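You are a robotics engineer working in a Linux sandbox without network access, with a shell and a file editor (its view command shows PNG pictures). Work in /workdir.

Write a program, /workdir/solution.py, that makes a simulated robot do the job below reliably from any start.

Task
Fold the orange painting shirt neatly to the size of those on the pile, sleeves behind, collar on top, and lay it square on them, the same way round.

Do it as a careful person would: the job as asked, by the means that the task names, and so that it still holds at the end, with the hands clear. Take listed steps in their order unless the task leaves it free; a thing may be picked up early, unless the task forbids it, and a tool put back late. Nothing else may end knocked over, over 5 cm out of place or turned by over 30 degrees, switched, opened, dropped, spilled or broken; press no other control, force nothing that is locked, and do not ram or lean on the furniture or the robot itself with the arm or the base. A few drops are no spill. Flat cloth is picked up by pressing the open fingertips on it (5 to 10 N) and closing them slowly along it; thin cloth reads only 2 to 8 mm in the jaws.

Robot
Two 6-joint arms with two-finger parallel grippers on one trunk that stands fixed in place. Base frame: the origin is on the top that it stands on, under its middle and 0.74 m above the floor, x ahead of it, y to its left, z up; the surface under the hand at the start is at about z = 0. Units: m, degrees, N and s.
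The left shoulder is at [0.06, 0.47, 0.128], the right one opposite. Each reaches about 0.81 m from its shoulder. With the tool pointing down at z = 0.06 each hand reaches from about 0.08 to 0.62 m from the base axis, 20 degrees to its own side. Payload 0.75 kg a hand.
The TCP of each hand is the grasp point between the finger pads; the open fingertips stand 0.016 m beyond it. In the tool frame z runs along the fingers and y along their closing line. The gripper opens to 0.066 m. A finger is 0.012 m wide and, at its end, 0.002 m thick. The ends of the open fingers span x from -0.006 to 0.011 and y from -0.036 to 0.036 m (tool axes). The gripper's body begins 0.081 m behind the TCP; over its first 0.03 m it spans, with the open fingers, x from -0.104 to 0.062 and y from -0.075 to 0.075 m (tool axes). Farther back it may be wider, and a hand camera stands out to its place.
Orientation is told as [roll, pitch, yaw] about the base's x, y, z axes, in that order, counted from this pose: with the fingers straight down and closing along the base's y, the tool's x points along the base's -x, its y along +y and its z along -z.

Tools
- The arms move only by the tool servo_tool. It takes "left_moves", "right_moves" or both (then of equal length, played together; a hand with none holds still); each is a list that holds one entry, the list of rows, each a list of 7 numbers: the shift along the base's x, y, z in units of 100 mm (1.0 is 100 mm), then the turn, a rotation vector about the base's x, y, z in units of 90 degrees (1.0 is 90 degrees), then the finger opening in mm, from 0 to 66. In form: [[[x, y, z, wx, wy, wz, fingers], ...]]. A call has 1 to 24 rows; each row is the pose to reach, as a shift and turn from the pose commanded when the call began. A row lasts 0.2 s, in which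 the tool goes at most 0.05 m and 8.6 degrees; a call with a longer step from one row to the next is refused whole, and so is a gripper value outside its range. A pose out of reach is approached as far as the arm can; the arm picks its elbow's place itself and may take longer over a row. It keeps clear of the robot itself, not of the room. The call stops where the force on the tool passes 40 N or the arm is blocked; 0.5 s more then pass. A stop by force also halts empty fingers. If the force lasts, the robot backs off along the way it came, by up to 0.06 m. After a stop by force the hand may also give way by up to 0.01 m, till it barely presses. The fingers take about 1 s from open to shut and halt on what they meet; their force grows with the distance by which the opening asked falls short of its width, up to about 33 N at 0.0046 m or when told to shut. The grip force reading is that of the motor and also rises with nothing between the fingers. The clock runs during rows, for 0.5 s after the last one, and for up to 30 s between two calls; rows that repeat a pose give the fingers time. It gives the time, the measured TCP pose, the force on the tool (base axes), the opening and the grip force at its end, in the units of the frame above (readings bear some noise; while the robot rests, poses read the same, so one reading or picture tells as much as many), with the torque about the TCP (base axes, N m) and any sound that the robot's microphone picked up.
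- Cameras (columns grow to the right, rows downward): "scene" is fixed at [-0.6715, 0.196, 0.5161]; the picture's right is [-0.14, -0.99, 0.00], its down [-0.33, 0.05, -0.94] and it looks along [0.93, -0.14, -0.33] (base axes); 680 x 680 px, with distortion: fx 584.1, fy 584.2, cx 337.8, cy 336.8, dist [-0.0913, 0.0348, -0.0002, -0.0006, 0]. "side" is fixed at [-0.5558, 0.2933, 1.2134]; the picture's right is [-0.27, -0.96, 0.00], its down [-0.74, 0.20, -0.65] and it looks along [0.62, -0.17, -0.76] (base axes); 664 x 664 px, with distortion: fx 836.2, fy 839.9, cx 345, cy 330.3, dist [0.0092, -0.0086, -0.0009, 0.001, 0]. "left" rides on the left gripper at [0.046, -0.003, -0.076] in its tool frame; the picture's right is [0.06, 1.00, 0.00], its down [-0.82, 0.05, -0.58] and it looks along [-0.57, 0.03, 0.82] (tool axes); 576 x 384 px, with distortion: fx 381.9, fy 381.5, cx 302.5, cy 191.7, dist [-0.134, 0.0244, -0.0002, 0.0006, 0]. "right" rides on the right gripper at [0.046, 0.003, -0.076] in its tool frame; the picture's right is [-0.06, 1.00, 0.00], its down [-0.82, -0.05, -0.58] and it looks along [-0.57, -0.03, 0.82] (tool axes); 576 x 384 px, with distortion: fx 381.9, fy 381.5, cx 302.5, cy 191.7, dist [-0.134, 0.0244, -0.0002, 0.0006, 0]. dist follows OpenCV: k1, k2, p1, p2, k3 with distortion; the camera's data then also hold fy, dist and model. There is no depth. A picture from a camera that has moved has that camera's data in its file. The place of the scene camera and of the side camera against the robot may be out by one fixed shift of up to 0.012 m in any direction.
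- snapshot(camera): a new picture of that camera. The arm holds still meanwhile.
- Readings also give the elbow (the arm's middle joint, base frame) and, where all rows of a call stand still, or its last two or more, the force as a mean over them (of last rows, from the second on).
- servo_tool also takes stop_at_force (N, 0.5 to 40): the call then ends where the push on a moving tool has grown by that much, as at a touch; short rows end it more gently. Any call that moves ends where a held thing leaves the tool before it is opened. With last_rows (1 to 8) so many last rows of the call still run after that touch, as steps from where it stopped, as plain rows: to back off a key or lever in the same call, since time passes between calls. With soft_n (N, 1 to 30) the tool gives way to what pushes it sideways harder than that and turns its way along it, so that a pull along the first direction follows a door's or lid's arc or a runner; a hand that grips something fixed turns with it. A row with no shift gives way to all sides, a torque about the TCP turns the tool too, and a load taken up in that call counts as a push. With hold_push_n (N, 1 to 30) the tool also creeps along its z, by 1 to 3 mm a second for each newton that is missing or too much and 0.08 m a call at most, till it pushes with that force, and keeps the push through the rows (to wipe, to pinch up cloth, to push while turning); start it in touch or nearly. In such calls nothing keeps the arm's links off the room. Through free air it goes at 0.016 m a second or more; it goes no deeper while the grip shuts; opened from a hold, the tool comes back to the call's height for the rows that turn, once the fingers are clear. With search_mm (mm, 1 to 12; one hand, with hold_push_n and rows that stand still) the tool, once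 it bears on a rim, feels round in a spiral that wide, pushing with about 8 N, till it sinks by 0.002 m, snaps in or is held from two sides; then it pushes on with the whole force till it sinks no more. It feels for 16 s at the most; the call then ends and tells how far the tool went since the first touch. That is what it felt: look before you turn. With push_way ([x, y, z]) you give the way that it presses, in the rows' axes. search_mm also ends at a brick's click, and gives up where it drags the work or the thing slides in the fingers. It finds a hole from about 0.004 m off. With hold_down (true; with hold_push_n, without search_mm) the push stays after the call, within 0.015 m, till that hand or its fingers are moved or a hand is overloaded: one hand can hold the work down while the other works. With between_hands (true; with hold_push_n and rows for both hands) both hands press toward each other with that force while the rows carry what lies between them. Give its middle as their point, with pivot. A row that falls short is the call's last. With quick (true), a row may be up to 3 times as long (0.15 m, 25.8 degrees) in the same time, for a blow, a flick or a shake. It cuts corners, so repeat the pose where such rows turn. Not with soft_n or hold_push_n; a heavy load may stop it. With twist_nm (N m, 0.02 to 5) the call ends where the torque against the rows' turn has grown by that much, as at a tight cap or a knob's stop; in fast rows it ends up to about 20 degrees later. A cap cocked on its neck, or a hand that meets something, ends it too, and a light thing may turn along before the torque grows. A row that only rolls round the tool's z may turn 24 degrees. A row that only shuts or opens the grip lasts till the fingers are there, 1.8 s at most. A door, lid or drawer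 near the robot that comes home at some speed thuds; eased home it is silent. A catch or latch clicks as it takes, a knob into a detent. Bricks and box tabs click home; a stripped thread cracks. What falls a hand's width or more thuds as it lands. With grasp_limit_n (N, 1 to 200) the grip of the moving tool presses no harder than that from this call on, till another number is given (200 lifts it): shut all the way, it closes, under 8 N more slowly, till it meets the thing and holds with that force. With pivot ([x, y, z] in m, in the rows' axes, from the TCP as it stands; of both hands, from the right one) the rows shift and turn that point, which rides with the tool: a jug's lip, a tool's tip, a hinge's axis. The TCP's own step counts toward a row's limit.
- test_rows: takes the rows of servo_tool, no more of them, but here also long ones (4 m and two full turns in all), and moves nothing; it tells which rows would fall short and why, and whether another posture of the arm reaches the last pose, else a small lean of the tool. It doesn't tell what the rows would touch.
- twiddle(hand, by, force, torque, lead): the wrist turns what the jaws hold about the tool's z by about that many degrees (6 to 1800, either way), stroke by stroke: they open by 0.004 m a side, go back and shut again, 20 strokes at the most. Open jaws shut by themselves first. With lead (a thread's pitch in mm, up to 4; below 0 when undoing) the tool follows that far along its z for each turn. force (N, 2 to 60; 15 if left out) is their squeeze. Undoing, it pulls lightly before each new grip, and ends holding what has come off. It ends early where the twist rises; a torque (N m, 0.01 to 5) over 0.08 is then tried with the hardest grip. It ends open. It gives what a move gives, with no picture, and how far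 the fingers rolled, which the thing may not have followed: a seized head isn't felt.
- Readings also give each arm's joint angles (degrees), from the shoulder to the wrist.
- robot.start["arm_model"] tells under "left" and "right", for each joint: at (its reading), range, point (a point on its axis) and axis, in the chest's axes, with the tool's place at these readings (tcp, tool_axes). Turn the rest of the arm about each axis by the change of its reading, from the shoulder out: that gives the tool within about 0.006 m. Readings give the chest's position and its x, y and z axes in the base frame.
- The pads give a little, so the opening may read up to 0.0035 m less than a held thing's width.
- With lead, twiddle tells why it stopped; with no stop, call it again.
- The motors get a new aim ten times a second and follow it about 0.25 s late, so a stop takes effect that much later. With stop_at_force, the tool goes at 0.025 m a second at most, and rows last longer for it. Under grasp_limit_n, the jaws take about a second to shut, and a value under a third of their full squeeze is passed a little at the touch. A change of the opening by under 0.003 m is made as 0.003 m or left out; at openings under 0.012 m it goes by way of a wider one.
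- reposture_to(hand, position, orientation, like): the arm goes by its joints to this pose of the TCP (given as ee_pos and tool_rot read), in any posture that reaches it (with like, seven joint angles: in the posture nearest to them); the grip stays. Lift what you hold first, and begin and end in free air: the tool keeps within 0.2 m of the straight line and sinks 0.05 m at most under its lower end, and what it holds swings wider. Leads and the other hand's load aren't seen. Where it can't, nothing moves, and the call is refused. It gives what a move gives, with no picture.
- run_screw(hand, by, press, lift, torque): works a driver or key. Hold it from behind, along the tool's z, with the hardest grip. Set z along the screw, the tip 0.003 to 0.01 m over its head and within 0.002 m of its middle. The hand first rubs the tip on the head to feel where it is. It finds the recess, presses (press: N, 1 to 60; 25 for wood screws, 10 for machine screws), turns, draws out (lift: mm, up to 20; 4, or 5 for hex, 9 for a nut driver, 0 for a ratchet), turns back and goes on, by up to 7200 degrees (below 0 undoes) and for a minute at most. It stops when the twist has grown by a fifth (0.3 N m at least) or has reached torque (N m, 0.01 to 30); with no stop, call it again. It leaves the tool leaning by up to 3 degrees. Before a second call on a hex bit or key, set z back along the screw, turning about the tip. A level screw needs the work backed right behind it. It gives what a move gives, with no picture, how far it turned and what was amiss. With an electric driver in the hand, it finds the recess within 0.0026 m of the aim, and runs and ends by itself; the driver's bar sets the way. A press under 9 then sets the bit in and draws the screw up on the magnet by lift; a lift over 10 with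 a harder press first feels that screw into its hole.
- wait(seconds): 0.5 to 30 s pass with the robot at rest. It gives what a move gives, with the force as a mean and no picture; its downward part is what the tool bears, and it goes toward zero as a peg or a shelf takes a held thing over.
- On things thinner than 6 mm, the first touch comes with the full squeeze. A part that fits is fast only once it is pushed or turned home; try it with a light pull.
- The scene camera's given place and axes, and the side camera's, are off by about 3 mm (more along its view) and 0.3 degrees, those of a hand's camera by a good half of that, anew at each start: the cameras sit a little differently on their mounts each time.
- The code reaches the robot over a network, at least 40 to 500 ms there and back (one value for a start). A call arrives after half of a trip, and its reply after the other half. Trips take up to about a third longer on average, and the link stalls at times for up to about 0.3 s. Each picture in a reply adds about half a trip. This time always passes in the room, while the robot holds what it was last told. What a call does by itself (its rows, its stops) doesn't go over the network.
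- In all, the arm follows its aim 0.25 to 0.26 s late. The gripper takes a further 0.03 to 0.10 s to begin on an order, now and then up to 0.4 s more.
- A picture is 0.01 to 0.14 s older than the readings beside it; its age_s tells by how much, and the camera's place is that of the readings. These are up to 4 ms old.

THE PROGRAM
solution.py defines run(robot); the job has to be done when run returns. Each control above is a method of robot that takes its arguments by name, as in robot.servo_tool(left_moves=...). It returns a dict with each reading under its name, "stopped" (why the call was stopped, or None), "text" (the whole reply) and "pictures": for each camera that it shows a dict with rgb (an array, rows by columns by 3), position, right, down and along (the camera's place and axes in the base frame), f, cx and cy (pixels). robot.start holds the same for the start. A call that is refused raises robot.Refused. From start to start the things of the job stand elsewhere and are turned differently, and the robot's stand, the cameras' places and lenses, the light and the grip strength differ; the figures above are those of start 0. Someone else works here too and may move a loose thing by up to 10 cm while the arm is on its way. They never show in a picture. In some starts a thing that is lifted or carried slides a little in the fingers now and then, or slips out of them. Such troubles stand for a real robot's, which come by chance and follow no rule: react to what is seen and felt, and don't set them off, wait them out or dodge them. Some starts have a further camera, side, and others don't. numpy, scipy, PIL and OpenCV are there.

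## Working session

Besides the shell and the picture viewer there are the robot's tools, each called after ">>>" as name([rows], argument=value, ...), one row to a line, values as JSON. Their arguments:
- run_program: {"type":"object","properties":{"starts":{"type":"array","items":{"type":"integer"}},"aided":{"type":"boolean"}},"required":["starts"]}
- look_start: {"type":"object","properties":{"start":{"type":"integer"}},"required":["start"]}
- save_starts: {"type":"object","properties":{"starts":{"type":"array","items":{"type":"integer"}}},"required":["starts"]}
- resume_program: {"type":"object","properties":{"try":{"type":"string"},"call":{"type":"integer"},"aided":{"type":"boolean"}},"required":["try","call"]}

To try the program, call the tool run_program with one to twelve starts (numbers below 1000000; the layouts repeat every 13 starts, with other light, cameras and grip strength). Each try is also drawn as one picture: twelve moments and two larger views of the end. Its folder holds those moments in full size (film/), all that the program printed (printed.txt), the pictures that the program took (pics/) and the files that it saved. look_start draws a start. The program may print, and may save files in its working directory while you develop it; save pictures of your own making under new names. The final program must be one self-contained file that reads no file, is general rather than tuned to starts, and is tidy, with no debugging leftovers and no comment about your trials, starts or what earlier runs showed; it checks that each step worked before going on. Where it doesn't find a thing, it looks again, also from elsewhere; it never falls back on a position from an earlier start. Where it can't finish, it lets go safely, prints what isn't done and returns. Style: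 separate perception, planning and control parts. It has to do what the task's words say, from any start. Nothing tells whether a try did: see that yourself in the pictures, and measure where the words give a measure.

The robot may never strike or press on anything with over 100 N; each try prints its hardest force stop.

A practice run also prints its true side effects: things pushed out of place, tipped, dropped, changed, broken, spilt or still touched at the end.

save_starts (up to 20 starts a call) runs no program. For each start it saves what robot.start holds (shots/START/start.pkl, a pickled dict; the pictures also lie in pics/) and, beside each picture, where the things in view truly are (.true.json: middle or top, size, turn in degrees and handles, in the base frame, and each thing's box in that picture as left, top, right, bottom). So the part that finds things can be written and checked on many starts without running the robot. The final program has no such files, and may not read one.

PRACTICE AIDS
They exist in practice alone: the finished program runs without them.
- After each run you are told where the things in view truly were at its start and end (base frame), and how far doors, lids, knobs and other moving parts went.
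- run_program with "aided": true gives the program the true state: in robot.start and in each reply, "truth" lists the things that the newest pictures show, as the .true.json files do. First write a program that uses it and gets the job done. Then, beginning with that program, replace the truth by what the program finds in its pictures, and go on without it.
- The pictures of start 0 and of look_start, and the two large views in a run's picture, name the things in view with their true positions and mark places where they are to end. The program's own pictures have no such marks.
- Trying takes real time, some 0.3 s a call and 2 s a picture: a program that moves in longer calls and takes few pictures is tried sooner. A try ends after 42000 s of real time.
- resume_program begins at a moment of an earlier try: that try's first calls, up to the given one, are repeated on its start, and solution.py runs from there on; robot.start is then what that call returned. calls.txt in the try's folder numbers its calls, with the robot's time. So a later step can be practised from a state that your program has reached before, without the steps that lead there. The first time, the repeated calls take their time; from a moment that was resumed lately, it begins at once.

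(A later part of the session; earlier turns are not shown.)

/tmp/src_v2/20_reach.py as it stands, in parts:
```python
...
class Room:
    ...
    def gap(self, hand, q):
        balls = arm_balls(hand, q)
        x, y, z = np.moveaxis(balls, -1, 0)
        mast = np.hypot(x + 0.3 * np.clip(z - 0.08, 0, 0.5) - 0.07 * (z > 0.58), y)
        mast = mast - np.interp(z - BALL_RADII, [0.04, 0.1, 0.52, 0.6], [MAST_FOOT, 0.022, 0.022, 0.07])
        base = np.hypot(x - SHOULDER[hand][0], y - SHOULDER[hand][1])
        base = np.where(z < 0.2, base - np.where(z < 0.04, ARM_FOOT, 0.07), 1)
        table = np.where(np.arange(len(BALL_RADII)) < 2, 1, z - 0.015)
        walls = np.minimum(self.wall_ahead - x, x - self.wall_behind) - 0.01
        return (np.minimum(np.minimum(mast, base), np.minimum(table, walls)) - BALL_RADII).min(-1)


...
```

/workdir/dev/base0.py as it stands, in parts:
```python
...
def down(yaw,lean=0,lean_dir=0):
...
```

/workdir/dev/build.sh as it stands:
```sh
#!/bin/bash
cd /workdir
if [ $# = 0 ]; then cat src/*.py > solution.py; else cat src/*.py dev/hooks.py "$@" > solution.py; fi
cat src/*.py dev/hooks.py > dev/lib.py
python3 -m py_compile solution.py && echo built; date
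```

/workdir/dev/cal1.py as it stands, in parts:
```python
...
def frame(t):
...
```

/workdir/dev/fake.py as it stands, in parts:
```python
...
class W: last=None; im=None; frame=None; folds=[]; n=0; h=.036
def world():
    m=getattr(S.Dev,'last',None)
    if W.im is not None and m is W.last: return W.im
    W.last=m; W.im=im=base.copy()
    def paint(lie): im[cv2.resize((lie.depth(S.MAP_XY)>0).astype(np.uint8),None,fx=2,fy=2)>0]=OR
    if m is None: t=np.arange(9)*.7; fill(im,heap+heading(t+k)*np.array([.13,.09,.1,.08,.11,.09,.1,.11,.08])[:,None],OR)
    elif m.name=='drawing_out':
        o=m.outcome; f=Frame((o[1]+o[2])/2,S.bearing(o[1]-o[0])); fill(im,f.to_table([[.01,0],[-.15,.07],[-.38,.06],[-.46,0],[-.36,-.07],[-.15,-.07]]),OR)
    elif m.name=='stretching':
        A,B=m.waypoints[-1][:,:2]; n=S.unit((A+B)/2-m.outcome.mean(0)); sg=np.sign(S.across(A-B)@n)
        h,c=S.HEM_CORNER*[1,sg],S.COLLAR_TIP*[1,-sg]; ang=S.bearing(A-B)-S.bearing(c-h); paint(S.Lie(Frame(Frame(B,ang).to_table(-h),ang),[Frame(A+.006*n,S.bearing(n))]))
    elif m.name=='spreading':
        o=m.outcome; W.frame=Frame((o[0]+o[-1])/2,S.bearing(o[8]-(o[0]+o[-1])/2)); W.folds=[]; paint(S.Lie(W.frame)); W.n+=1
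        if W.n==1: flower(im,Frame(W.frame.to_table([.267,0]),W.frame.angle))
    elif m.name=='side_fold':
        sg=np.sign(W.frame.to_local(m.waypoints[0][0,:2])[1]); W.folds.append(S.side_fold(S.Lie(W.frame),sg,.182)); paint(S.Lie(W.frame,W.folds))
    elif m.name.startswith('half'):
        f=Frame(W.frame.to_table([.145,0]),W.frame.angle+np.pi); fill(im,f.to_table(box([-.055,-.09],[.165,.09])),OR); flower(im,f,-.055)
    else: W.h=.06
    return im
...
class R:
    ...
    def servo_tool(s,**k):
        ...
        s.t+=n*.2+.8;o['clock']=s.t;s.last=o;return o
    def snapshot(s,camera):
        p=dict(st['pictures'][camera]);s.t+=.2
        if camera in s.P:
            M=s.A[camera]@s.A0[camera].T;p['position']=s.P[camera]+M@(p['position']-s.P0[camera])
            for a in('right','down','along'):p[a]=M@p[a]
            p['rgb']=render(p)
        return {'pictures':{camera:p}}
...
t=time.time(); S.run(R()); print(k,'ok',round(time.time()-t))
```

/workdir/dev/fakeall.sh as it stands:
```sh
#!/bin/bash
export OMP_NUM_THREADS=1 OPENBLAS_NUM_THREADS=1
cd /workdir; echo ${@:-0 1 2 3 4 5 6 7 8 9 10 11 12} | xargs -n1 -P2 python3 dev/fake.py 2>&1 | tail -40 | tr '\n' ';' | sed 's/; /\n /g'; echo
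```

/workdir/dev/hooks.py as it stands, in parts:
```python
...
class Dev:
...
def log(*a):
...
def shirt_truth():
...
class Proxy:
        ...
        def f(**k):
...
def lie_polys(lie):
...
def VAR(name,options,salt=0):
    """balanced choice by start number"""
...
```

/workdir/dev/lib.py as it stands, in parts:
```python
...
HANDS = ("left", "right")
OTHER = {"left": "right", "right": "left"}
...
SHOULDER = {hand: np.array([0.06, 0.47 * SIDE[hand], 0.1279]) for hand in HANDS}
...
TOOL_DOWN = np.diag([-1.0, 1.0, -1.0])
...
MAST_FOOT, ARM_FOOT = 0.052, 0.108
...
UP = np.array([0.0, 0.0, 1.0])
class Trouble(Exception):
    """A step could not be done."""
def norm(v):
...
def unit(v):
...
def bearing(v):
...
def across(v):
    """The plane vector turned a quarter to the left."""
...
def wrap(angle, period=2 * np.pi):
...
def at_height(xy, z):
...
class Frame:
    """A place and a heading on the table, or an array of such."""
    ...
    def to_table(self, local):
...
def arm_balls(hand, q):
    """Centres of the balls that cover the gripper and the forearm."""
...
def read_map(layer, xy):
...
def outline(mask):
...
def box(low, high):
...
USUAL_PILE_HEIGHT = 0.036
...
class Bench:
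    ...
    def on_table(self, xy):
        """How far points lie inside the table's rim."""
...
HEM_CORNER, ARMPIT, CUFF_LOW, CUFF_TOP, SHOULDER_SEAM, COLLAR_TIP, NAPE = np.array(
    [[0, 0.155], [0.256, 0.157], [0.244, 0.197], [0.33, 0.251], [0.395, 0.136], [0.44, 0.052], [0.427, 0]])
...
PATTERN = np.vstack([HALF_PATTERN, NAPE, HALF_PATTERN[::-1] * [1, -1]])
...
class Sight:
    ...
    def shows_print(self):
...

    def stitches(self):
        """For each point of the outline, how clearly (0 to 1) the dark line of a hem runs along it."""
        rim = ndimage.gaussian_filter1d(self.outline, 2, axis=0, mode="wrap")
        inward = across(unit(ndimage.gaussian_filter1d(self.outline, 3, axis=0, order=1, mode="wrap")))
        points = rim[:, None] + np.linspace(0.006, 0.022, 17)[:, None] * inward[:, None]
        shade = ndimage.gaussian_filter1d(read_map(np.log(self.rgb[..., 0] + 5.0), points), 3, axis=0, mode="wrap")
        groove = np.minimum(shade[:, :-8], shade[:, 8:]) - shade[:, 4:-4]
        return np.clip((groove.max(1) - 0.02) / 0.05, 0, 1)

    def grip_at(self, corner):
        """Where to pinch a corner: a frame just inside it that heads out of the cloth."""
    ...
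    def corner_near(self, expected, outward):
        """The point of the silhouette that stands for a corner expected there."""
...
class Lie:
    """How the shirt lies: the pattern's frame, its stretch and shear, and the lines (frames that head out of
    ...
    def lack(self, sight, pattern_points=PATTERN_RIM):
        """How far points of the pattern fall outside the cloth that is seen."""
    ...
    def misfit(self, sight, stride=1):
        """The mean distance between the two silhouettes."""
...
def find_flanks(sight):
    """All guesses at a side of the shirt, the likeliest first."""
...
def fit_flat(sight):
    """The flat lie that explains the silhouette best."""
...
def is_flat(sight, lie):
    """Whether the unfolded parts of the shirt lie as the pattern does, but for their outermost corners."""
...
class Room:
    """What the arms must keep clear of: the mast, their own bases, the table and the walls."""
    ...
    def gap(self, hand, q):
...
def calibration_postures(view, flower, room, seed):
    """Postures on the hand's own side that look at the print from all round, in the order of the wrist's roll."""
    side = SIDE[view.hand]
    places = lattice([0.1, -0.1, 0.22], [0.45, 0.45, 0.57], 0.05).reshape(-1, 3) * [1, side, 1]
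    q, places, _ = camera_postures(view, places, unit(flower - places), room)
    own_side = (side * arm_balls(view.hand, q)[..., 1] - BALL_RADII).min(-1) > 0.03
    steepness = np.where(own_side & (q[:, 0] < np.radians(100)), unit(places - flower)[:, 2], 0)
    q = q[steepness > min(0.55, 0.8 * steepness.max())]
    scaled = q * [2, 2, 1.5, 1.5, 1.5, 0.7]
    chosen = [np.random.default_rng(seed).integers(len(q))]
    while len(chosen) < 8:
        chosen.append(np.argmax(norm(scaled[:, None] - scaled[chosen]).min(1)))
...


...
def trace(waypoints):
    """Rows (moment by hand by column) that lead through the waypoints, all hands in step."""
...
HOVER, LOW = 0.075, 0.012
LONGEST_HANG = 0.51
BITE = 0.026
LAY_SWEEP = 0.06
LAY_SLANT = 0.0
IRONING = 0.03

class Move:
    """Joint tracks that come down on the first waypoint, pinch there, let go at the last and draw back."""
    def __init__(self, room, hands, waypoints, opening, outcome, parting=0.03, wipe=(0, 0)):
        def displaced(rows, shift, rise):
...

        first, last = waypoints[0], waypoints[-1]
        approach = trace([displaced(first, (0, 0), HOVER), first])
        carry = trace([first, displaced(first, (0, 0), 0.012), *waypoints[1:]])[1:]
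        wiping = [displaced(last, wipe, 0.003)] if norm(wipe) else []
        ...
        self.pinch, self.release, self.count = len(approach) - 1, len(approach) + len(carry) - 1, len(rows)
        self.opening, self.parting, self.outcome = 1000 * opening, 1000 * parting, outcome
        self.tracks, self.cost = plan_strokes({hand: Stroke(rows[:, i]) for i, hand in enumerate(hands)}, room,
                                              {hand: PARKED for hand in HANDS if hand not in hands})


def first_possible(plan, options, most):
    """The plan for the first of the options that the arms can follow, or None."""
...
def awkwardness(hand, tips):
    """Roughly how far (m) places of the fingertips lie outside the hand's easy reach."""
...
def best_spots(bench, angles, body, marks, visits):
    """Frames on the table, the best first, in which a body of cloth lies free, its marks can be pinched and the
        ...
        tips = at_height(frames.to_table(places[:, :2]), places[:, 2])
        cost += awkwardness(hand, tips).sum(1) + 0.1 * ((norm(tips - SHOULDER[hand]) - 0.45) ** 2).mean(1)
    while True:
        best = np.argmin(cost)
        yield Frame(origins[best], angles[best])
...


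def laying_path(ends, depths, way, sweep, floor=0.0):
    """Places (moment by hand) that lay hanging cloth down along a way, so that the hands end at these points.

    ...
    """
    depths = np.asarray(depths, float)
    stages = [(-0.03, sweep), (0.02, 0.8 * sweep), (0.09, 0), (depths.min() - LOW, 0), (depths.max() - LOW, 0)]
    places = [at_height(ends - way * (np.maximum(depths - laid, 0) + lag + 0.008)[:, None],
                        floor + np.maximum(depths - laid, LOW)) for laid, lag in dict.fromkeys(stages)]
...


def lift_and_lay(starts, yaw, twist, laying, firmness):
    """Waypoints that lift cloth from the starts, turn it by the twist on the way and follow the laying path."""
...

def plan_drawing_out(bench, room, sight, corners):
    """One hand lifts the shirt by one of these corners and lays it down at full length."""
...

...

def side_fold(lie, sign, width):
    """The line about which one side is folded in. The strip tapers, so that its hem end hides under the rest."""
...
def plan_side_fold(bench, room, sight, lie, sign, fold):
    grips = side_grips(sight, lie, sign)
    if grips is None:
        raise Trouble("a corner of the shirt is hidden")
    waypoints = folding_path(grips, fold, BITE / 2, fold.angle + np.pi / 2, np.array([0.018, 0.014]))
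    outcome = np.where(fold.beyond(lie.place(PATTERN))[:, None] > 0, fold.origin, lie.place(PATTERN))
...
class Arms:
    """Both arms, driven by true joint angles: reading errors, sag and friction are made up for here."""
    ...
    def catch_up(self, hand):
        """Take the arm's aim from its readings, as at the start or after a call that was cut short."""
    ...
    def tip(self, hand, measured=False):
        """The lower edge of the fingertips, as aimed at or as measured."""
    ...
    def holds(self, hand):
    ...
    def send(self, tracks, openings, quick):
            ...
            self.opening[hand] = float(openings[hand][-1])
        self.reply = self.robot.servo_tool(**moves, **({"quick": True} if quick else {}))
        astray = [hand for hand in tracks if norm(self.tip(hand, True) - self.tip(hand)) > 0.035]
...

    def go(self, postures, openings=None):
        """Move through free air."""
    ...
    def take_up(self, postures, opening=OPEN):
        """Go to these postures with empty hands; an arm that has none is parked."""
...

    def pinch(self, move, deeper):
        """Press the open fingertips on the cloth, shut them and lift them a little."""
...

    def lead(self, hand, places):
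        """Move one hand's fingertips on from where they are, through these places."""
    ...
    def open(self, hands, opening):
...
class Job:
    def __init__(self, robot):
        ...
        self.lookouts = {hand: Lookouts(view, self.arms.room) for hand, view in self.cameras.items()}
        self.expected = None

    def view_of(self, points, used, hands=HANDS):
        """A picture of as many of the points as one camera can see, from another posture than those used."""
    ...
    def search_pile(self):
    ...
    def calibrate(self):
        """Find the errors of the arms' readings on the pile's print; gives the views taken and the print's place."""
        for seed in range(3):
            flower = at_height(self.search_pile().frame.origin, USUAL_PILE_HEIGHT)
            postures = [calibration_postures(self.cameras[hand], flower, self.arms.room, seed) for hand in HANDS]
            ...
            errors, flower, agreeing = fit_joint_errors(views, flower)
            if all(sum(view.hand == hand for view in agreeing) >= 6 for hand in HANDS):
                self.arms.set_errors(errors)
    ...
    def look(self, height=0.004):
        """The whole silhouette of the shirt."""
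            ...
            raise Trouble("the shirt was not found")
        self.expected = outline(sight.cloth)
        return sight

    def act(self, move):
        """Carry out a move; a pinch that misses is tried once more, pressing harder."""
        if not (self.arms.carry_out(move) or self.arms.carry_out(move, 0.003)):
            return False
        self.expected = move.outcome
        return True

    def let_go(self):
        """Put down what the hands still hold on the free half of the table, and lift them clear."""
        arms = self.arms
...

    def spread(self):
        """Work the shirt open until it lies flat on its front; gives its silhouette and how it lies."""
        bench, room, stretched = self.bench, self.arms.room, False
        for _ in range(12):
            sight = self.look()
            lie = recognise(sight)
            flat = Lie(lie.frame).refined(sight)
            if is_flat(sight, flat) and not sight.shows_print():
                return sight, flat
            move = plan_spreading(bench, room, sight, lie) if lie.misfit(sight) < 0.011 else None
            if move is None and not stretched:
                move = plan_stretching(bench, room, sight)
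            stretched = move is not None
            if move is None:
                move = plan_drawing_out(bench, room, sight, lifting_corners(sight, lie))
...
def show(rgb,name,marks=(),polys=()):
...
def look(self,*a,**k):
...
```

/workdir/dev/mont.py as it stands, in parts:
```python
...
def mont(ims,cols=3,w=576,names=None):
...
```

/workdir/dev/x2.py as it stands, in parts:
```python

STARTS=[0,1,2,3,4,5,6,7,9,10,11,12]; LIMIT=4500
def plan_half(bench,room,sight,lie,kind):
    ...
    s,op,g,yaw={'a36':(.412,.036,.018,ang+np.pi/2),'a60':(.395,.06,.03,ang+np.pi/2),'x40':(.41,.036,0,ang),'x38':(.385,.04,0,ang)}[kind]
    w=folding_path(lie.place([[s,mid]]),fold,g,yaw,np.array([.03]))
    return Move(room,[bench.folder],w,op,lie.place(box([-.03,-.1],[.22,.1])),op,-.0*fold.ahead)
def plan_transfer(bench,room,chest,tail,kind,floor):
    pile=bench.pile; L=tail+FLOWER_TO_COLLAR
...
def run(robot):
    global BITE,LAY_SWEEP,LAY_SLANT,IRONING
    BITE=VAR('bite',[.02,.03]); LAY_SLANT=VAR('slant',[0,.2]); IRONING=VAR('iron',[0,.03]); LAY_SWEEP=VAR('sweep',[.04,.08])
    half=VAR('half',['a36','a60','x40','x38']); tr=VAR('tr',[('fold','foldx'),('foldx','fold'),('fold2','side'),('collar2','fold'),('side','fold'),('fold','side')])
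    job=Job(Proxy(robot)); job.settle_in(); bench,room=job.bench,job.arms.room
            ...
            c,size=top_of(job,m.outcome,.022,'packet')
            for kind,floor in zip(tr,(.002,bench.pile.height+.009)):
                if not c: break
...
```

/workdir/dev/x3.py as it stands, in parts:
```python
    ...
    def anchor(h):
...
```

View /workdir/v/a.png

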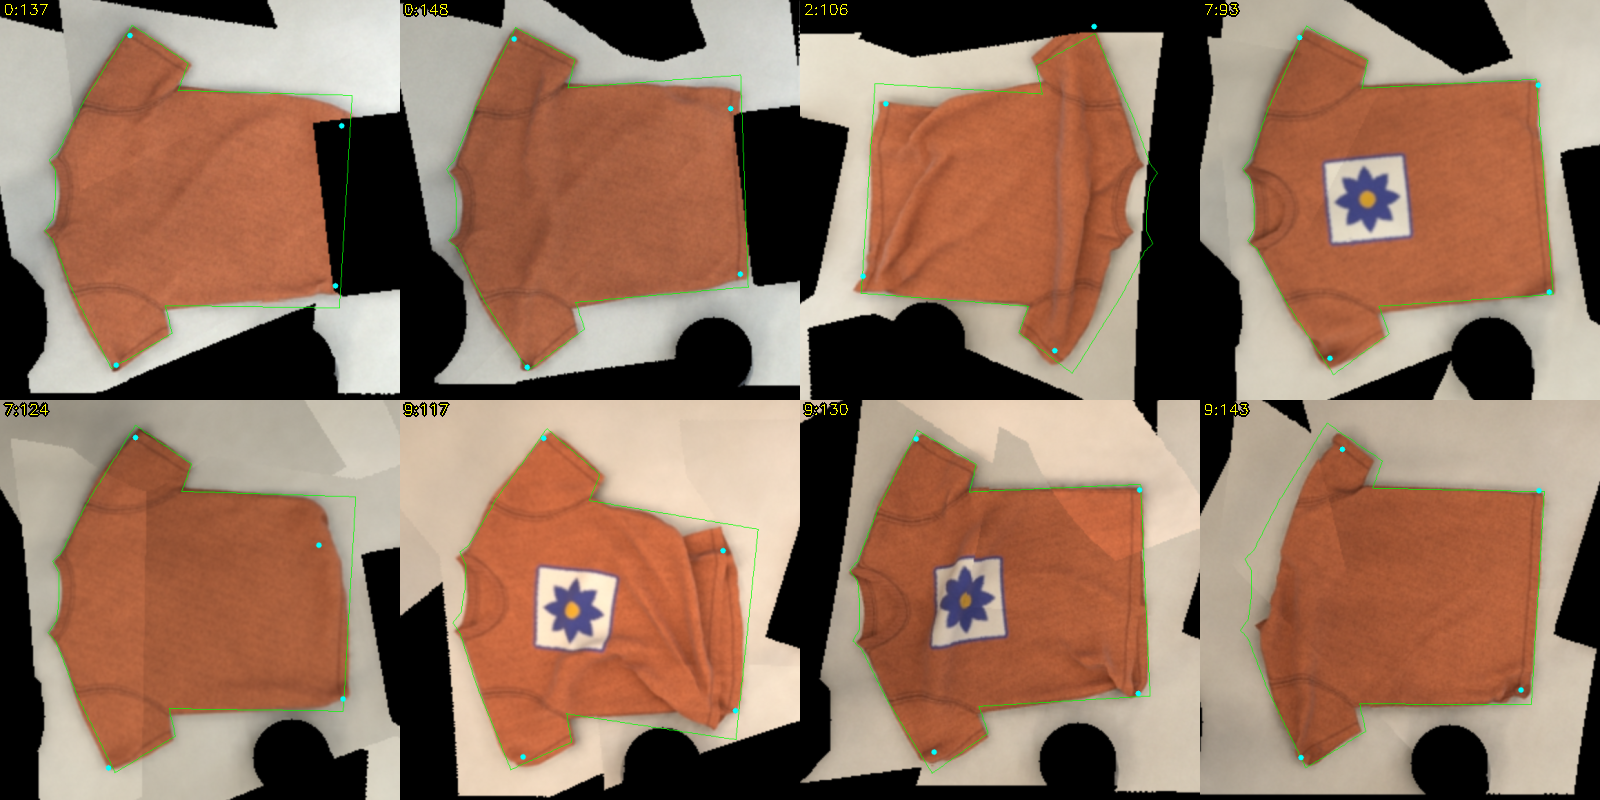

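```bash
cd /workdir && python3 - <<'E'
p='src/25_moves.py'; s=open(p).read()
a=s.index('def plan_drawing_out'); b=s.index('def side_fold')
s=s[:a]+'''def plan_drawing_out(bench, room, sight, corners, inward):
    """One hand lifts the shirt by the first of these corners that it reaches and lays it down at full length,
    with that corner toward the pile (inward) or away from it."""
    def plan(hand, corner):
        length = LONGEST_HANG if hand == bench.folder else LONGEST_HANG / 2
        body = box([0.02 - length, -0.08], [0, 0.08])
        laying = laying_path(np.zeros((1, 2)), [length], np.array([1.0, 0]), 0.05, floor=0.008)
        visits = {OTHER[hand]: np.array([[0 if inward else 0.08 - length, 0, 0]]), hand: laying[[0, 2, -1], 0]}
        angles = bench.side * np.radians(np.arange(70, 111, 10) - 180 * inward)
        spot = next(best_spots(bench, angles, body, np.array([[0, 0], [0.03 - length, 0]]), visits))
        grip = sight.grip_at(corner)
        waypoints = lift_and_lay(at_height(grip.origin[None], 0.004), grip.angle, 0,
                                 at_height(spot.to_table(laying[..., :2]), laying[..., 2]), 0)
        waypoints[0][:, 5] = 0.5
        return Move(room, [hand], waypoints, 0.036, spot.to_table(body), parting=0.04)

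    return first_possible(plan, itertools.product((bench.folder, bench.stacker), corners[:4]), 8)


def plan_two_handed_lay(bench, room, starts, ends, body, way, angles, marks, opening):
    """Folder and stacker lift the cloth at the starts and lay it down where there is room. Their ends, the body of
    the cloth, the way of laying it and the marks that are to be pinched next are given in the cloth's frame."""
    hands = [bench.folder, bench.stacker]
    laying = laying_path(ends, ends @ way - (body @ way).min(), way, LAY_SWEEP)
    visits = {hand: np.vstack([laying[[0, 2, -1], i], at_height(marks[i], 0)]) for i, hand in enumerate(hands)}
    yaw = bearing(starts[0] - starts[1])

    def plan(spot):
        places = at_height(spot.to_table(laying[..., :2]), laying[..., 2])
        before, after = wrap(np.array([yaw, bearing(places[-1, 0] - places[-1, 1])]) - bench.side * np.pi / 2)
        waypoints = lift_and_lay(at_height(starts, 0), yaw, after - before, places, 0.12)
        return Move(room, hands, waypoints, opening, spot.to_table(body))

    return first_possible(plan, zip(best_spots(bench, angles, body, np.vstack(marks), visits)), 4)


def within_reach(bench, grips):
    """Whether the folder can take the first of two points while the stacker takes the second."""
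    strain = max(awkwardness(hand, at_height(grip, 0)) for hand, grip in zip((bench.folder, bench.stacker), grips))
    return strain < 0.1 and bench.side * unit(grips[0] - grips[1])[1] > -0.35 and bench.on_table(grips).min() > 0.012


def plan_stretching(bench, room, sight, head):
    """Both hands lift a drawn-out shirt by its head and its tail, so that it falls open, and lay it down."""
    tails = sight.ranked_corners(lambda corners: norm(corners - head))
    heads = sight.ranked_corners(lambda corners: norm(corners - tails[0]) - 0.5 * norm(corners - head))
    options = [np.array([sight.grip_at(end).origin for end in (heads[0], tail)]) for tail in tails[:2]]
    options = [grips[np.argsort(-bench.side * grips[:, 1])] for grips in options if norm(grips[0] - grips[1]) > 0.33]

    def plan(grips):
        half = min(norm(grips[0] - grips[1]) + 0.02, 0.48) / 2
        ends = np.array([[half, 0], [-half, 0]])
        moves = []
        for sign in (1, -1):
            body = np.vstack([1.08 * ends, [[0.12 - half, -0.3 * sign], [half - 0.12, -0.26 * sign]]])
            marks = [body[[2]] * 0.95, ends[[1]]]
            moves.append(plan_two_handed_lay(bench, room, grips, ends, body, np.array([0, sign]),
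                                             bench.side * np.radians(np.arange(60, 111, 7.5) * sign + 90 * (1 - sign)),
                                             marks, 0.034))
        if not any(moves):
            raise Trouble("no room to lay the shirt")
        return min(filter(None, moves), key=lambda move: move.cost - 20 * min(bench.on_table(move.outcome).min(), 0))

    return first_possible(plan, zip(grips for grips in options if within_reach(bench, grips)), 2)


def side_grips(sight, lie, sign):
    """Where to pinch the sleeve and the hem corner of one side of a spread shirt: on the table, and in the pattern.

    A sleeve that hangs over the table's rim is taken farther in.
    """
    def place(pattern_point):
        return lie.place(np.asarray(pattern_point) * [1, sign])

    grips, held = [], SIDE_GRIPS.copy()
    for i, (corner, outward, inward) in enumerate(((CUFF_TOP, [0, 1], [0.2, -1]), (HEM_CORNER, [-1, 1], [0, -1]))):
        expected = place(corner)
        if sight.bench.on_table(expected) < 0.006:
            line = held[i] + np.linspace(0, 0.1, 21)[:, None] * inward
            held[i] = line[np.argmax(np.minimum(sight.bench.on_table(place(line)), 0.02))]
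            grips.append(place(held[i]))
            continue
        found = sight.corner_near(expected, unit(place(corner + outward) - expected))
        grip = found + place(held[i]) - expected
        grips.append(grip if read_map(sight.depth, grip) > 0.005 else sight.grip_at(found).origin)
    return np.array(grips), held


def plan_spreading(bench, room, grips, held=SIDE_GRIPS):
    """Both hands lift the shirt by the sleeve and the hem corner of one side and lay it flat toward the robot,
    with its collar away from the pile."""
    if not within_reach(bench, grips):
        return None
    slack = max(norm(held[0] - held[1]) - norm(grips[0] - grips[1]) - 0.04, 0)
    ends = (held - [[0, BITE / 2], [-slack, BITE / 2]]) * [1, bench.side]
    marks = [np.vstack([CUFF_TOP * [[1, 0.95], [1, -0.95]], NAPE * 0.95]),
             np.vstack([HEM_CORNER * [[1, 0.9], [1, -0.9]], [[-0.01, 0.06], [-0.01, -0.06]]])]
    return plan_two_handed_lay(bench, room, grips, ends, PATTERN, np.array([0, bench.side]),
                               bench.side * np.radians(np.arange(70, 131, 5)), marks, BITE + 0.004)


class Unfolding:
    """Chooses the moves that work a crumpled shirt open.

    Whatever the shirt hangs by, a corner of it comes lowest. Hung by that corner in turn and then stretched between
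    both ends, it falls open so far that a sleeve and the hem corner of the same side show. By these it is laid flat.
    """

    def __init__(self, bench, room):
        self.bench, self.room = bench, room
        self.chance = np.random.default_rng(0)
        self.stage, self.released, self.relays = "opened", np.zeros((0, 2)), 0

    def offers(self, sight, lie):
        """Moves (or None where one is out of reach) with the stages that they lead to, the most promising first."""
        bench, room = self.bench, self.room
        if lie.misfit(sight) < 0.02:
            near = np.sign(lie.frame.ahead[1])
            self.relays += not sight.shows_print()
            for sign in (-near, near) if sight.shows_print() or self.relays % 3 == 0 else (near, -near):
                yield "opened", plan_spreading(bench, room, *side_grips(sight, lie, sign))
        flanks = [flank for flank in find_flanks(sight)[:3] if flank.doubt < (0.04 if self.stage == "opened" else 0.028)]
        for flank in flanks:
            grips = np.array([sight.grip_at(corner).origin for corner in (flank.cuff, flank.hem)])
            if flank.doubt < flanks[0].doubt + 0.006:
                yield "opened", plan_spreading(bench, room, grips)
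        if flanks:
            yield "hung by a corner", plan_drawing_out(bench, room, sight, [flanks[0].cuff], False)
        if self.stage == "hung by a corner":
            yield "opened", plan_stretching(bench, room, sight, self.released[0])
        if self.stage != "opened":
            tails = sight.ranked_corners(lambda corners: norm(corners - self.released[0]))
            inward = bench.side * (self.released[0] - tails[0])[1] > 0
            yield "hung by a corner", plan_drawing_out(bench, room, sight, tails, inward)
        yield "hung", plan_drawing_out(bench, room, sight, sight.ranked_corners(self.freshness), False)

    def freshness(self, corners):
        """How far corners stick out; those just let go of count less, lest the same pleats be pinched again."""
        stale = (norm(corners[:, None] - self.released) < 0.07).any(1)
        return norm(corners - corners.mean(0)) - stale + self.chance.uniform(0, 0.05 * len(self.released), len(corners))

    def choose(self, sight, lie):
        for stage, move in self.offers(sight, lie):
            if move:
                return stage, move
        raise Trouble("the shirt is out of reach")

    def note(self, stage, move):
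        self.stage, self.released = stage, move.ends


'''+s[b:]
s=s.replace('''BITE = 0.026
LAY_SWEEP = 0.06
LAY_SLANT = 0.0
''','''BITE = 0.028
SIDE_GRIPS = np.array([CUFF_TOP - [0.002, BITE / 2], HEM_CORNER + [0.016, -BITE / 2]])
LAY_SWEEP = 0.07
''')
s=s.replace('''        approach = trace([displaced(first, (0, 0), HOVER), first])
''','''        approach = trace([displaced(first, (0, 0), HOVER), displaced(first, (0, 0), 0.004)])
''')
s=s.replace('''        self.opening, self.parting, self.outcome = 1000 * opening, 1000 * parting, outcome
''','''        self.opening, self.parting, self.outcome, self.ends = 1000 * opening, 1000 * parting, outcome, last[:, :2]
''')
s=s.replace('''        cost += awkwardness(hand, tips).sum(1) + 0.1 * ((norm(tips - SHOULDER[hand]) - 0.45) ** 2).mean(1)
''','''        cost += awkwardness(hand, tips).sum(1) + 0.1 * ((norm(tips - SHOULDER[hand]) - 0.45) ** 2).mean(1)
        cost += 8 * np.maximum(tips[..., 0].max(1) + 0.045 - bench.walls[1], 0)
''')
s=s.replace('''    stages = [(-0.03, sweep), (0.02, 0.8 * sweep), (0.09, 0), (depths.min() - LOW, 0), (depths.max() - LOW, 0)]
''','''    stages = [(-0.03, sweep), (0.02, 0.8 * sweep), (0.4 * depths.min(), 0), (depths.min() - LOW, 0),
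              (depths.max() - LOW, 0)]
''')
s=s.replace('''    grips = side_grips(sight, lie, sign)
    if grips is None:
        raise Trouble("a corner of the shirt is hidden")
''','''    grips, _ = side_grips(sight, lie, sign)
''')
open(p,'w').write(s)

p='src/14_shirt.py'; s=open(p).read()
s=s.replace('''    def stitches(self):''','''    def ranked_corners(self, merit):
        """The corners, those first that are sharp and of high merit (a function of their places, in metres)."""
        indices, sharpness = self.corners()
        corners = self.outline[indices]
        return corners[np.argsort(-merit(corners) - 0.06 * sharpness)]

    def stitches(self):''')
open(p,'w').write(s)

p='src/30_control.py'; s=open(p).read()
a=s.index('    def pinch(self'); b=s.index('    def lead(self')
s=s[:a]+'''    def anchor(self, hand):
        """Tell the robot the hand's order outright, since presses and stops shift it by amounts known only roughly."""
        tcp, axes = self.order[hand]
        try:
            self.reply = self.robot.reposture_to(
                hand=hand, position=tcp.tolist(), like=self.reply[f"{hand}_joint angles"],
                orientation=Rotation.from_matrix(axes @ TOOL_DOWN).as_euler("xyz", degrees=True).tolist())
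        except self.robot.Refused:
            self.catch_up(hand)

    def pinch(self, hands, push):
        """Press the open fingertips on the cloth with this force (N) and shut them."""
        heights = {hand: self.tip(hand, True)[2] for hand in hands}
        moves = {f"{hand}_moves": [[[0] * 6 + [self.opening[hand]]] * 8 + [[0] * 7]] for hand in hands}
        self.opening.update(dict.fromkeys(hands, 0.0))
        self.servo(hands, **moves, hold_push_n=push, push_way=[0, 0, -1])
        for hand in hands:
            tcp, axes = self.order[hand]
            self.order[hand] = tcp + (self.tip(hand, True)[2] - heights[hand] - 0.001) * UP, axes

    def carry_out(self, move, push):
        """Pinch the cloth, carry it along the move's tracks, let go and draw back. False if a pinch missed."""
        def play(rows, openings):
            self.play({hand: track[rows] for hand, track in move.tracks.items()}, dict.fromkeys(move.tracks, openings))

        self.take_up({hand: track[0] for hand, track in move.tracks.items()}, move.opening)
        for hand in move.tracks:
            self.anchor(hand)
        play(np.r_[1:move.pinch + 1], move.opening)
        self.pinch(list(move.tracks), push)
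        if not all(self.holds(hand) for hand in move.tracks):
            play(np.r_[move.pinch:-1:-1], move.opening)
            return False
        rows = np.r_[move.pinch + 1:move.release + 1, move.release, move.release:move.count]
        play(rows, np.where(np.arange(len(rows)) <= move.release - move.pinch, 0, move.parting))
        return True

'''+s[b:]
a=s.index('        self.reply = self.robot.servo_tool(**moves, **('); b=s.index('    def go(self')
s=s[:a]+'''        self.servo(list(tracks), **moves, **({"quick": True} if quick else {}))
        if any(self.opening[hand] == 0 and not self.holds(hand) for hand in tracks):
            raise Trouble("the cloth slipped out of the fingers")

    def servo(self, hands, **arguments):
        try:
            self.reply = self.robot.servo_tool(**arguments)
            astray = any(norm(self.tip(hand, True) - self.tip(hand)) > 0.035 for hand in hands)
            fault = self.reply["stopped"] or ((astray or "out of reach" in self.reply["text"]) and "it fell short")
        except self.robot.Refused as refusal:
            fault = str(refusal)
        if fault:
            for hand in hands:
                self.catch_up(hand)
            raise Trouble(f"a move was cut short ({fault})")

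'''+s[b:]
open(p,'w').write(s)

p='src/20_reach.py'; s=open(p).read()
s=s.replace('''    steepness = np.where(own_side & (q[:, 0] < np.radians(100)), unit(places - flower)[:, 2], 0)
''','''    easy = (q[:, 0] > np.radians(-40)) & (q[:, 0] < np.radians(100)) & (q[:, 2] < np.radians(145))
    steepness = np.where(own_side & easy, unit(places - flower)[:, 2], 0)
''')
open(p,'w').write(s)

p='src/40_job.py'; s=open(p).read()
s=s.replace('''        for seed in range(3):
            flower = at_height(self.search_pile().frame.origin, USUAL_PILE_HEIGHT)''','''        for seed in range(4):
            flower = at_height(self.search_pile().frame.origin, USUAL_PILE_HEIGHT)''').replace('for view in agreeing) >= 6 for hand in HANDS','for view in agreeing) >= 6 - (seed > 0) for hand in HANDS')
s=s.replace('self.expected = outline(sight.cloth)','self.expected = sight.outline')
a=s.index('    def act(self'); b=s.index('    def let_go')
s=s[:a]+'''    def act(self, move):
        """Carry out a move. False if a pinch missed, which leaves the cloth as it lay; the next one presses harder."""
        done = self.arms.carry_out(move, min(7 + 3 * self.misses, 13))
        self.misses = 0 if done else self.misses + 1
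        if done:
            self.expected = move.outcome
        return done

'''+s[b:]
s=s.replace('''        self.expected = None

''','''        self.expected, self.misses = None, 0

''',1)
s=s[:s.index('    def spread(self')]+'''    def spread(self):
        """Work the shirt open until it lies flat on its front; gives its silhouette and how it lies."""
        unfolding = Unfolding(self.bench, self.arms.room)
        for _ in range(20):
            sight = self.look()
            lie = fit_flat(sight)
            if is_flat(sight, lie) and not sight.shows_print():
                return sight, lie
            stage, move = unfolding.choose(sight, lie)
            if self.act(move):
                unfolding.note(stage, move)
        raise Trouble("the shirt would not lie flat")

'''
open(p,'w').write(s)
E
grep -n "q \[93 57\|#70 \|#71 " runs/007_start3/log.txt | cut -c1-140; python3 - <<'E'
import sys; sys.path.insert(0,'/workdir/dev')
from lib import *
r=Room(-.25,.646)
for q in ([93,57,39,-15,66,41],[93,58,37,-12,68,38],[92,57,39,-13,66,37],[88,58,40,-16,54,32],[87,36,78,-7,57,37],[82,21,101,3,54,-30]):
    q=np.radians(q); print(r.gap('right',q).round(3), arm_balls('right',q)[[4,7,8,9,10,11]].round(3).tolist())
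E
```

```text
113:#70 t=164.0 r=2022 l n=13q tip [0.304 0.533 0.075] err [-0.3  0.6 -0.1] q [-15 -13 132   0  62  42] F [0.1, -1.1, 1.7] w 36.1 0.0  
114:#70 t=164.0 r=2022 r n=13q tip [0.072 0.182 0.075] err [-3.9  1.2  6.6] q [ 94  55  31 -15  74  39] F [0.6, -8.7, -0.5] w 35.7 0.2  
115:#71 t=165.5 r=2037 l n=8 tip [0.304 0.533 0.012] err [ 1.5  1.7 -9.3] q [-15  -5 138   0  47  42] F [-3.4, -1.1, 24.2] w 36.3 1.3  ["rig
116:#71 t=165.5 r=2037 r n=8 tip [0.072 0.182 0.012] err [-2.2  1.8 -8.2] q [ 93  57  39 -15  66  41] F [-0.1, 0.9, 1.7] w 35.7 0.1  ["right
0.026 [[0.089, 0.2, 0.158], [0.029, 0.112, 0.21], [0.033, 0.046, 0.217], [0.037, -0.022, 0.224], [0.04, -0.097, 0.232], [0.045, -0.186, 0.241]]
0.024 [[0.084, 0.203, 0.153], [0.029, 0.114, 0.21], [0.033, 0.049, 0.216], [0.036, -0.02, 0.222], [0.04, -0.095, 0.228], [0.045, -0.184, 0.236]]
0.033 [[0.095, 0.203, 0.155], [0.04, 0.112, 0.21], [0.042, 0.047, 0.217], [0.044, -0.022, 0.224], [0.047, -0.096, 0.232], [0.05, -0.186, 0.241]]
0.039 [[0.133, 0.213, 0.159], [0.08, 0.113, 0.194], [0.078, 0.048, 0.204], [0.076, -0.021, 0.213], [0.073, -0.095, 0.224], [0.07, -0.184, 0.236]]
0.021 [[0.142, 0.103, 0.14], [0.086, 0.028, 0.214], [0.083, -0.032, 0.24], [0.08, -0.095, 0.268], [0.076, -0.163, 0.299], [0.072, -0.245, 0.335]]
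0.044 [[0.088, 0.024, 0.144], [0.118, -0.056, 0.228], [0.11, -0.112, 0.263], [0.102, -0.17, 0.299], [0.093, -0.232, 0.339], [0.083, -0.308, 0.386]]
```

```bash
cd /workdir && python3 - <<'E'
p='src/20_reach.py'; s=open(p).read()
s=s.replace("[MAST_FOOT, 0.022, 0.022, 0.07]","[MAST_FOOT, 0.048, 0.04, 0.07]")
open(p,'w').write(s)
p='dev/hooks.py'; s=open(p).read()
s+='''
_ch=Unfolding.choose
def ch(self,sight,lie):
    F=find_flanks(sight); t=shirt_truth()
    def err(f):
        if not t: return -1
        C=np.array(t['own_corners'])[:,:2]; return round(1e3*min(max(norm(f.hem-C[i]),norm(f.cuff-C[j])) for i,j in((0,3),(1,2))))
    log('STATE',self.stage,'misfit',round(lie.misfit(sight)*1e3,1),'lack',round(lie.lack(sight).max()*1e3),'print',sight.petals.sum(),'flanks',[(round(f.doubt*1e3),err(f)) for f in F[:3]])
    marks=[];name='none'
    try:
        r=_ch(self,sight,lie); marks=r[1].waypoints[0][:,:2]; name=r[1].name[:4]; return r
    finally:
        if 'runs' in os.getcwd(): note(sight,name+(f'{F[0].doubt*1e3:.0f}' if F else ''),None,marks,lie_polys(lie) if lie.misfit(sight)<.02 else [])
Unfolding.choose=ch
_pi=Arms.pinch
def pi(self,hands,push):
    try: _pi(self,hands,push)
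    finally:
        o=self.reply
        for h in hands: log(f"#{Dev.calls} t={o['clock']:.1f} PINCH {h[0]}",self.tip(h,True).round(4),'aim',self.tip(h).round(4),'F',o[h+'_wrist_force'],'w',round(o[h+'_grip_width']*1e3,1),o[h+'_finger_force'],o['stopped'] or '')
Arms.pinch=pi
'''
open(p,'w').write(s)
p='dev/fake.py'; s=open(p).read()
s=s.replace("    def snapshot(s,camera):","    def reposture_to(s,**k): return s.last\n    def snapshot(s,camera):")
s=s.replace("h,c=S.HEM_CORNER*[1,sg],S.COLLAR_TIP*[1,-sg]; ang=S.bearing(A-B)-S.bearing(c-h); paint(S.Lie(Frame(Frame(B,ang).to_table(-h),ang),[Frame(A+.006*n,S.bearing(n))]))","n=sg*S.unit(S.across(A-B)); h,c=S.HEM_CORNER*[1,-sg],S.CUFF_TOP*[1,sg]; ang=S.bearing(A-B)-S.bearing(c-h); paint(S.Lie(Frame(Frame(B,ang).to_table(-h),ang),[Frame(A+.006*n,S.bearing(n))]))")
open(p,'w').write(s)
p='dev/x2.py'; s=open(p).read()
s=s.replace("STARTS=[0,1,2,3,4,5,6,7,9,10,11,12]; LIMIT=4500","STARTS=[13,14,15,16,18,19,20,21,22,23,24,25]; LIMIT=4800")
s=s.replace("""    global BITE,LAY_SWEEP,LAY_SLANT,IRONING
    BITE=VAR('bite',[.02,.03]); LAY_SLANT=VAR('slant',[0,.2]); IRONING=VAR('iron',[0,.03]); LAY_SWEEP=VAR('sweep',[.04,.08])
""","""    global IRONING,RISE
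    IRONING=VAR('iron',[0,.03]); RISE=VAR('rise',[1,.6])
""")
s=s.replace("""np.array([.03]))
    return Move""","""np.array([.03]))
    for r in w[1:-1]: r[:,2]*=RISE
    return Move""")
s=s.replace("zip(tr,(.002,bench.pile.height+.009))","zip(tr,(.008,bench.pile.height+.016))")
open(p,'w').write(s)
E
dev/build.sh dev/x2.py; LIMIT=100 dev/fakeall.sh; for k in 0 1 2 3 4 5 6 7 8 9 10 11 12; do echo $k $(grep -h "^MOVE\|noplan\|LETGO\|TRANSFER" /tmp/runs/fake_start$k/log.txt | awk '{print $1=="MOVE"? substr($2,1,4) $3 : ($1=="noplan"? "!" substr($2,1,4) : $0)}' | tr '\n' ' ' | cut -c1-300); done
```

```text
built
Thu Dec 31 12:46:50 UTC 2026
0 ok 27;1 ok 28;3 ok 29;2 ok 31;5 ok 33;4 ok 36;6 ok 30;7 ok 30;8 ok 32;9 ok 35;10 ok 32;11 ok 31;12 ok 26;
0 draw0.2 draw0.12 stre0.25 spre1.91 spre0.58 side0.02 side0.04 half0.01 TRANSFER foldx tran0.47 TRANSFER fold tran0.01
1 draw0.19 draw0.12 stre0.13 spre3.14 spre0.49 side0.02 side0.03 half0.02 TRANSFER fold2 tran1.16 TRANSFER side tran0.05
2 draw0.18 draw0.12 stre0.02 spre0.79 spre0.5 side0.02 side0.04 half0.03 TRANSFER collar2 tran0.31 TRANSFER fold tran0.01
3 draw0.21 draw0.12 stre0.14 spre3.26 spre0.48 side0.02 side0.03 half0.02 TRANSFER fold tran0.03 TRANSFER foldx tran0.0
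4 draw0.2 draw0.12 stre0.2 spre3.36 spre0.49 side0.02 side0.03 half0.01 TRANSFER fold tran0.03 TRANSFER side tran0.03
5 draw0.19 draw0.12 stre0.03 spre0.75 spre0.59 side0.02 side0.02 half0.04 TRANSFER side tran0.03 TRANSFER fold tran0.0
6 draw0.2 draw0.12 stre0.02 spre0.89 spre0.52 side0.02 side0.0 half0.01 TRANSFER fold2 tran1.22 TRANSFER side tran0.02
7 draw0.2 draw0.12 stre0.11 spre2.97 spre0.5 side0.02 side0.03 half0.01 TRANSFER fold tran0.03 TRANSFER foldx tran0.02
8 draw0.18 draw0.12 stre0.14 spre3.21 spre0.47 side0.02 side0.02 half0.02 TRANSFER side tran0.07 TRANSFER fold tran0.02
9 draw0.19 draw0.12 stre0.14 spre3.21 spre0.47 side0.02 side0.02 half0.02 TRANSFER collar2 tran3.15 TRANSFER fold tran0.01
10 draw0.2 draw0.12 stre0.05 spre2.61 spre0.51 side0.02 side0.08 half0.01 TRANSFER fold tran0.09 TRANSFER side tran0.01
11 draw0.17 draw0.12 stre0.02 spre0.97 spre0.52 side0.02 side0.05 half0.03 TRANSFER foldx tran0.02 TRANSFER fold tran0.01
12 draw0.21 draw0.12 stre0.21 spre0.62 spre0.59 side0.02 side0.02 half0.0 TRANSFER foldx tran0.05 TRANSFER fold tran0.0
```

```bash
cd /workdir && cat > /tmp/g.py <<'E'
from ld import *
ims=[]
for k in (0,1,5,2):
    fs=sorted(glob.glob(f'/tmp/runs/fake_start{k}/m*.jpg'))[1:7]; ims+=[cv2.imread(f) for f in fs]
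    os.system(f"grep ^MOVE /tmp/runs/fake_start{k}/log.txt | head -5 | cut -c6-150")
cv2.imwrite('/workdir/v/a.png',mont(ims,6,220))
E
dev/py /tmp/g.py
```

```text
drawing_out 0.2 46 from [[0.308, 0.195, 0.004]] to [[0.3, 0.5, 0.02]] (7,)
drawing_out 0.12 49 from [[0.149, 0.087, 0.004]] to [[0.2, 0.0, 0.02]] (7,)
stretching 0.25 32 from [[0.351, 0.413, 0.0], [0.204, 0.009, 0.0]] to [[0.598, 0.458, 0.012], [0.482, 0.022, 0.012]] (7,)
spreading 1.91 45 from [[0.228, 0.24, 0.0], [0.477, 0.042, 0.0]] to [[-0.011, 0.267, 0.012], [0.112, -0.035, 0.012]] (7,)
spreading 0.58 42 from [[0.444, 0.307, 0.0], [0.377, -0.009, 0.0]] to [[-0.011, 0.267, 0.012], [0.112, -0.035, 0.012]] (7,)
drawing_out 0.19 44 from [[0.186, 0.194, 0.004]] to [[0.3, 0.5, 0.02]] (7,)
drawing_out 0.12 49 from [[0.149, 0.087, 0.004]] to [[0.2, -0.04, 0.02]] (7,)
stretching 0.13 35 from [[0.351, 0.373, 0.0], [0.203, -0.031, 0.0]] to [[0.374, 0.328, 0.012], [0.546, -0.088, 0.012]] (7,)
spreading 3.14 47 from [[0.213, -0.069, 0.0], [0.529, -0.074, 0.0]] to [[-0.003, 0.228, 0.012], [0.093, -0.084, 0.012]] (7,)
spreading 0.49 42 from [[0.454, 0.226, 0.0], [0.358, -0.082, 0.0]] to [[-0.003, 0.228, 0.012], [0.093, -0.084, 0.012]] (7,)
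drawing_out 0.19 46 from [[0.235, -0.219, 0.004]] to [[0.3, -0.5, 0.02]] (7,)
drawing_out 0.12 49 from [[0.15, -0.086, 0.004]] to [[0.18, -0.02, 0.02]] (7,)
stretching 0.03 35 from [[0.33, -0.434, 0.0], [0.184, -0.031, 0.0]] to [[0.38, -0.264, 0.012], [0.38, 0.184, 0.012]] (7,)
spreading 0.75 49 from [[0.08, 0.038, 0.0], [0.371, 0.163, 0.0]] to [[-0.06, -0.199, 0.012], [0.113, 0.077, 0.012]] (7,)
spreading 0.59 42 from [[0.378, -0.317, 0.0], [0.37, 0.006, 0.0]] to [[-0.056, -0.201, 0.012], [0.113, 0.077, 0.012]] (7,)
drawing_out 0.18 44 from [[0.144, -0.122, 0.004]] to [[0.3, -0.5, 0.02]] (7,)
drawing_out 0.12 49 from [[0.15, -0.086, 0.004]] to [[0.2, 0.04, 0.02]] (7,)
stretching 0.02 37 from [[0.35, -0.374, 0.0], [0.203, 0.031, 0.0]] to [[0.302, -0.317, 0.012], [0.418, 0.117, 0.012]] (7,)
spreading 0.79 49 from [[0.09, 0.054, 0.0], [0.404, 0.099, 0.0]] to [[-0.031, -0.227, 0.012], [0.092, 0.075, 0.012]] (7,)
spreading 0.5 42 from [[0.426, -0.267, 0.0], [0.359, 0.049, 0.0]] to [[-0.031, -0.227, 0.012], [0.092, 0.075, 0.012]] (7,)
```

View /workdir/v/a.png

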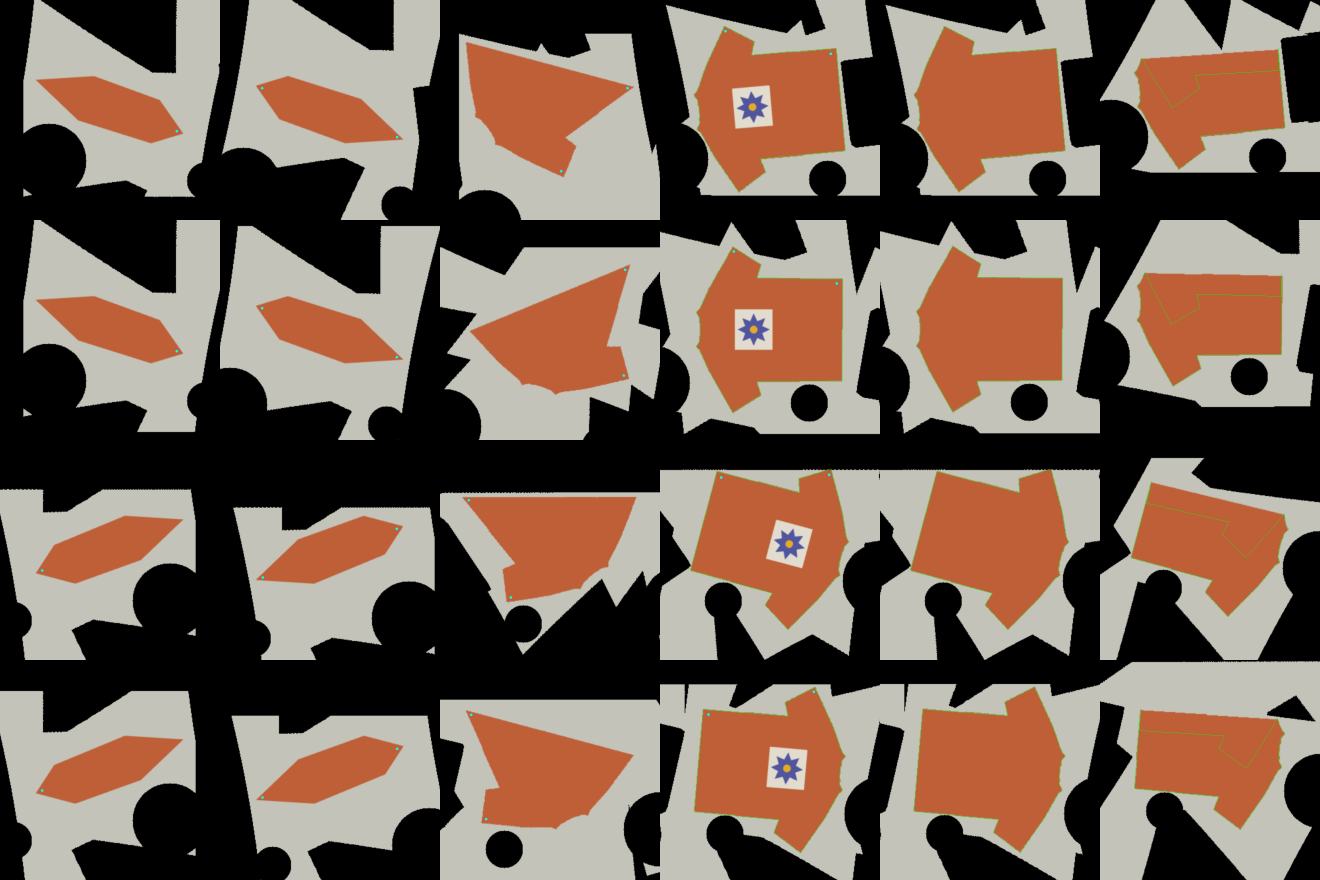

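```bash
cd /workdir && python3 - <<'E'
p='src/25_moves.py'; s=open(p).read()
a=s.index("            marks = [body[[2]] * 0.95"); b=s.index("        if not any(moves)")
s=s[:a]+'''            marks = [body[[2]] * 0.95, ends[[1]] + [0, 0.02 * sign]]
            angles = np.radians(90 * bench.side + sign * np.arange(-7.5, 31, 7.5))
            moves.append(plan_two_handed_lay(bench, room, grips, ends, body, np.array([0, sign]), angles, marks, 0.034))
'''+s[b:]
open(p,'w').write(s)
E
dev/build.sh dev/x2.py; LIMIT=100 dev/fakeall.sh 0 1 3 5; SLIP=.15 LIMIT=60 dev/fakeall.sh 2 4;  for k in 0 1 3 5 2 4; do echo $k $(grep -h "^MOVE\|noplan\|LETGO\|TRANSFER" /tmp/runs/fake_start$k/log.txt | awk '{print $1=="MOVE"? substr($2,1,4) $3 : ($1=="noplan"? "!" substr($2,1,4) : $0)}' | tr '\n' ' ' | cut -c1-300); done
```

```text
built
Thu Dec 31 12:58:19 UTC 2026
0 ok 38;1 ok 39;3 ok 35;5 ok 35;
2 ok 55;4 ok 62;
0 draw0.2 draw0.12 stre0.21 spre0.77 spre0.58 side0.02 side0.04 half0.01 TRANSFER foldx tran0.47 TRANSFER fold tran0.01
1 draw0.19 draw0.12 stre0.15 spre1.19 spre0.49 side0.02 side0.03 half0.02 TRANSFER fold2 tran1.16 TRANSFER side tran0.05
3 draw0.21 draw0.12 stre0.1 spre2.48 spre0.48 side0.02 side0.03 half0.02 TRANSFER fold tran0.03 TRANSFER foldx tran0.0
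5 draw0.19 draw0.12 stre0.11 spre0.6 spre0.59 side0.02 side0.02 half0.04 TRANSFER side tran0.03 TRANSFER fold tran0.0
2 draw0.18 draw0.12 LETGO solution.Trouble: a move was cut short (slip) draw0.2 LETGO solution.Trouble: a move was cut short (slip) draw0.2 draw0.12 stre0.02 spre0.7 spre0.5 side0.02 side0.04 half0.03 TRANSFER collar2 tran0.31 TRANSFER fold tran0.01 LETGO solution.Trouble: a move was cut short (slip)
4 draw0.2 draw0.12 LETGO solution.Trouble: a move was cut short (slip) draw0.2 draw0.12 stre0.12 spre2.52 spre0.49 side0.02 side0.03 half0.01 TRANSFER fold tran0.03 LETGO solution.Trouble: a move was cut short (slip) draw0.21 draw0.12 stre0.12 spre2.53 side0.02 side0.03
```

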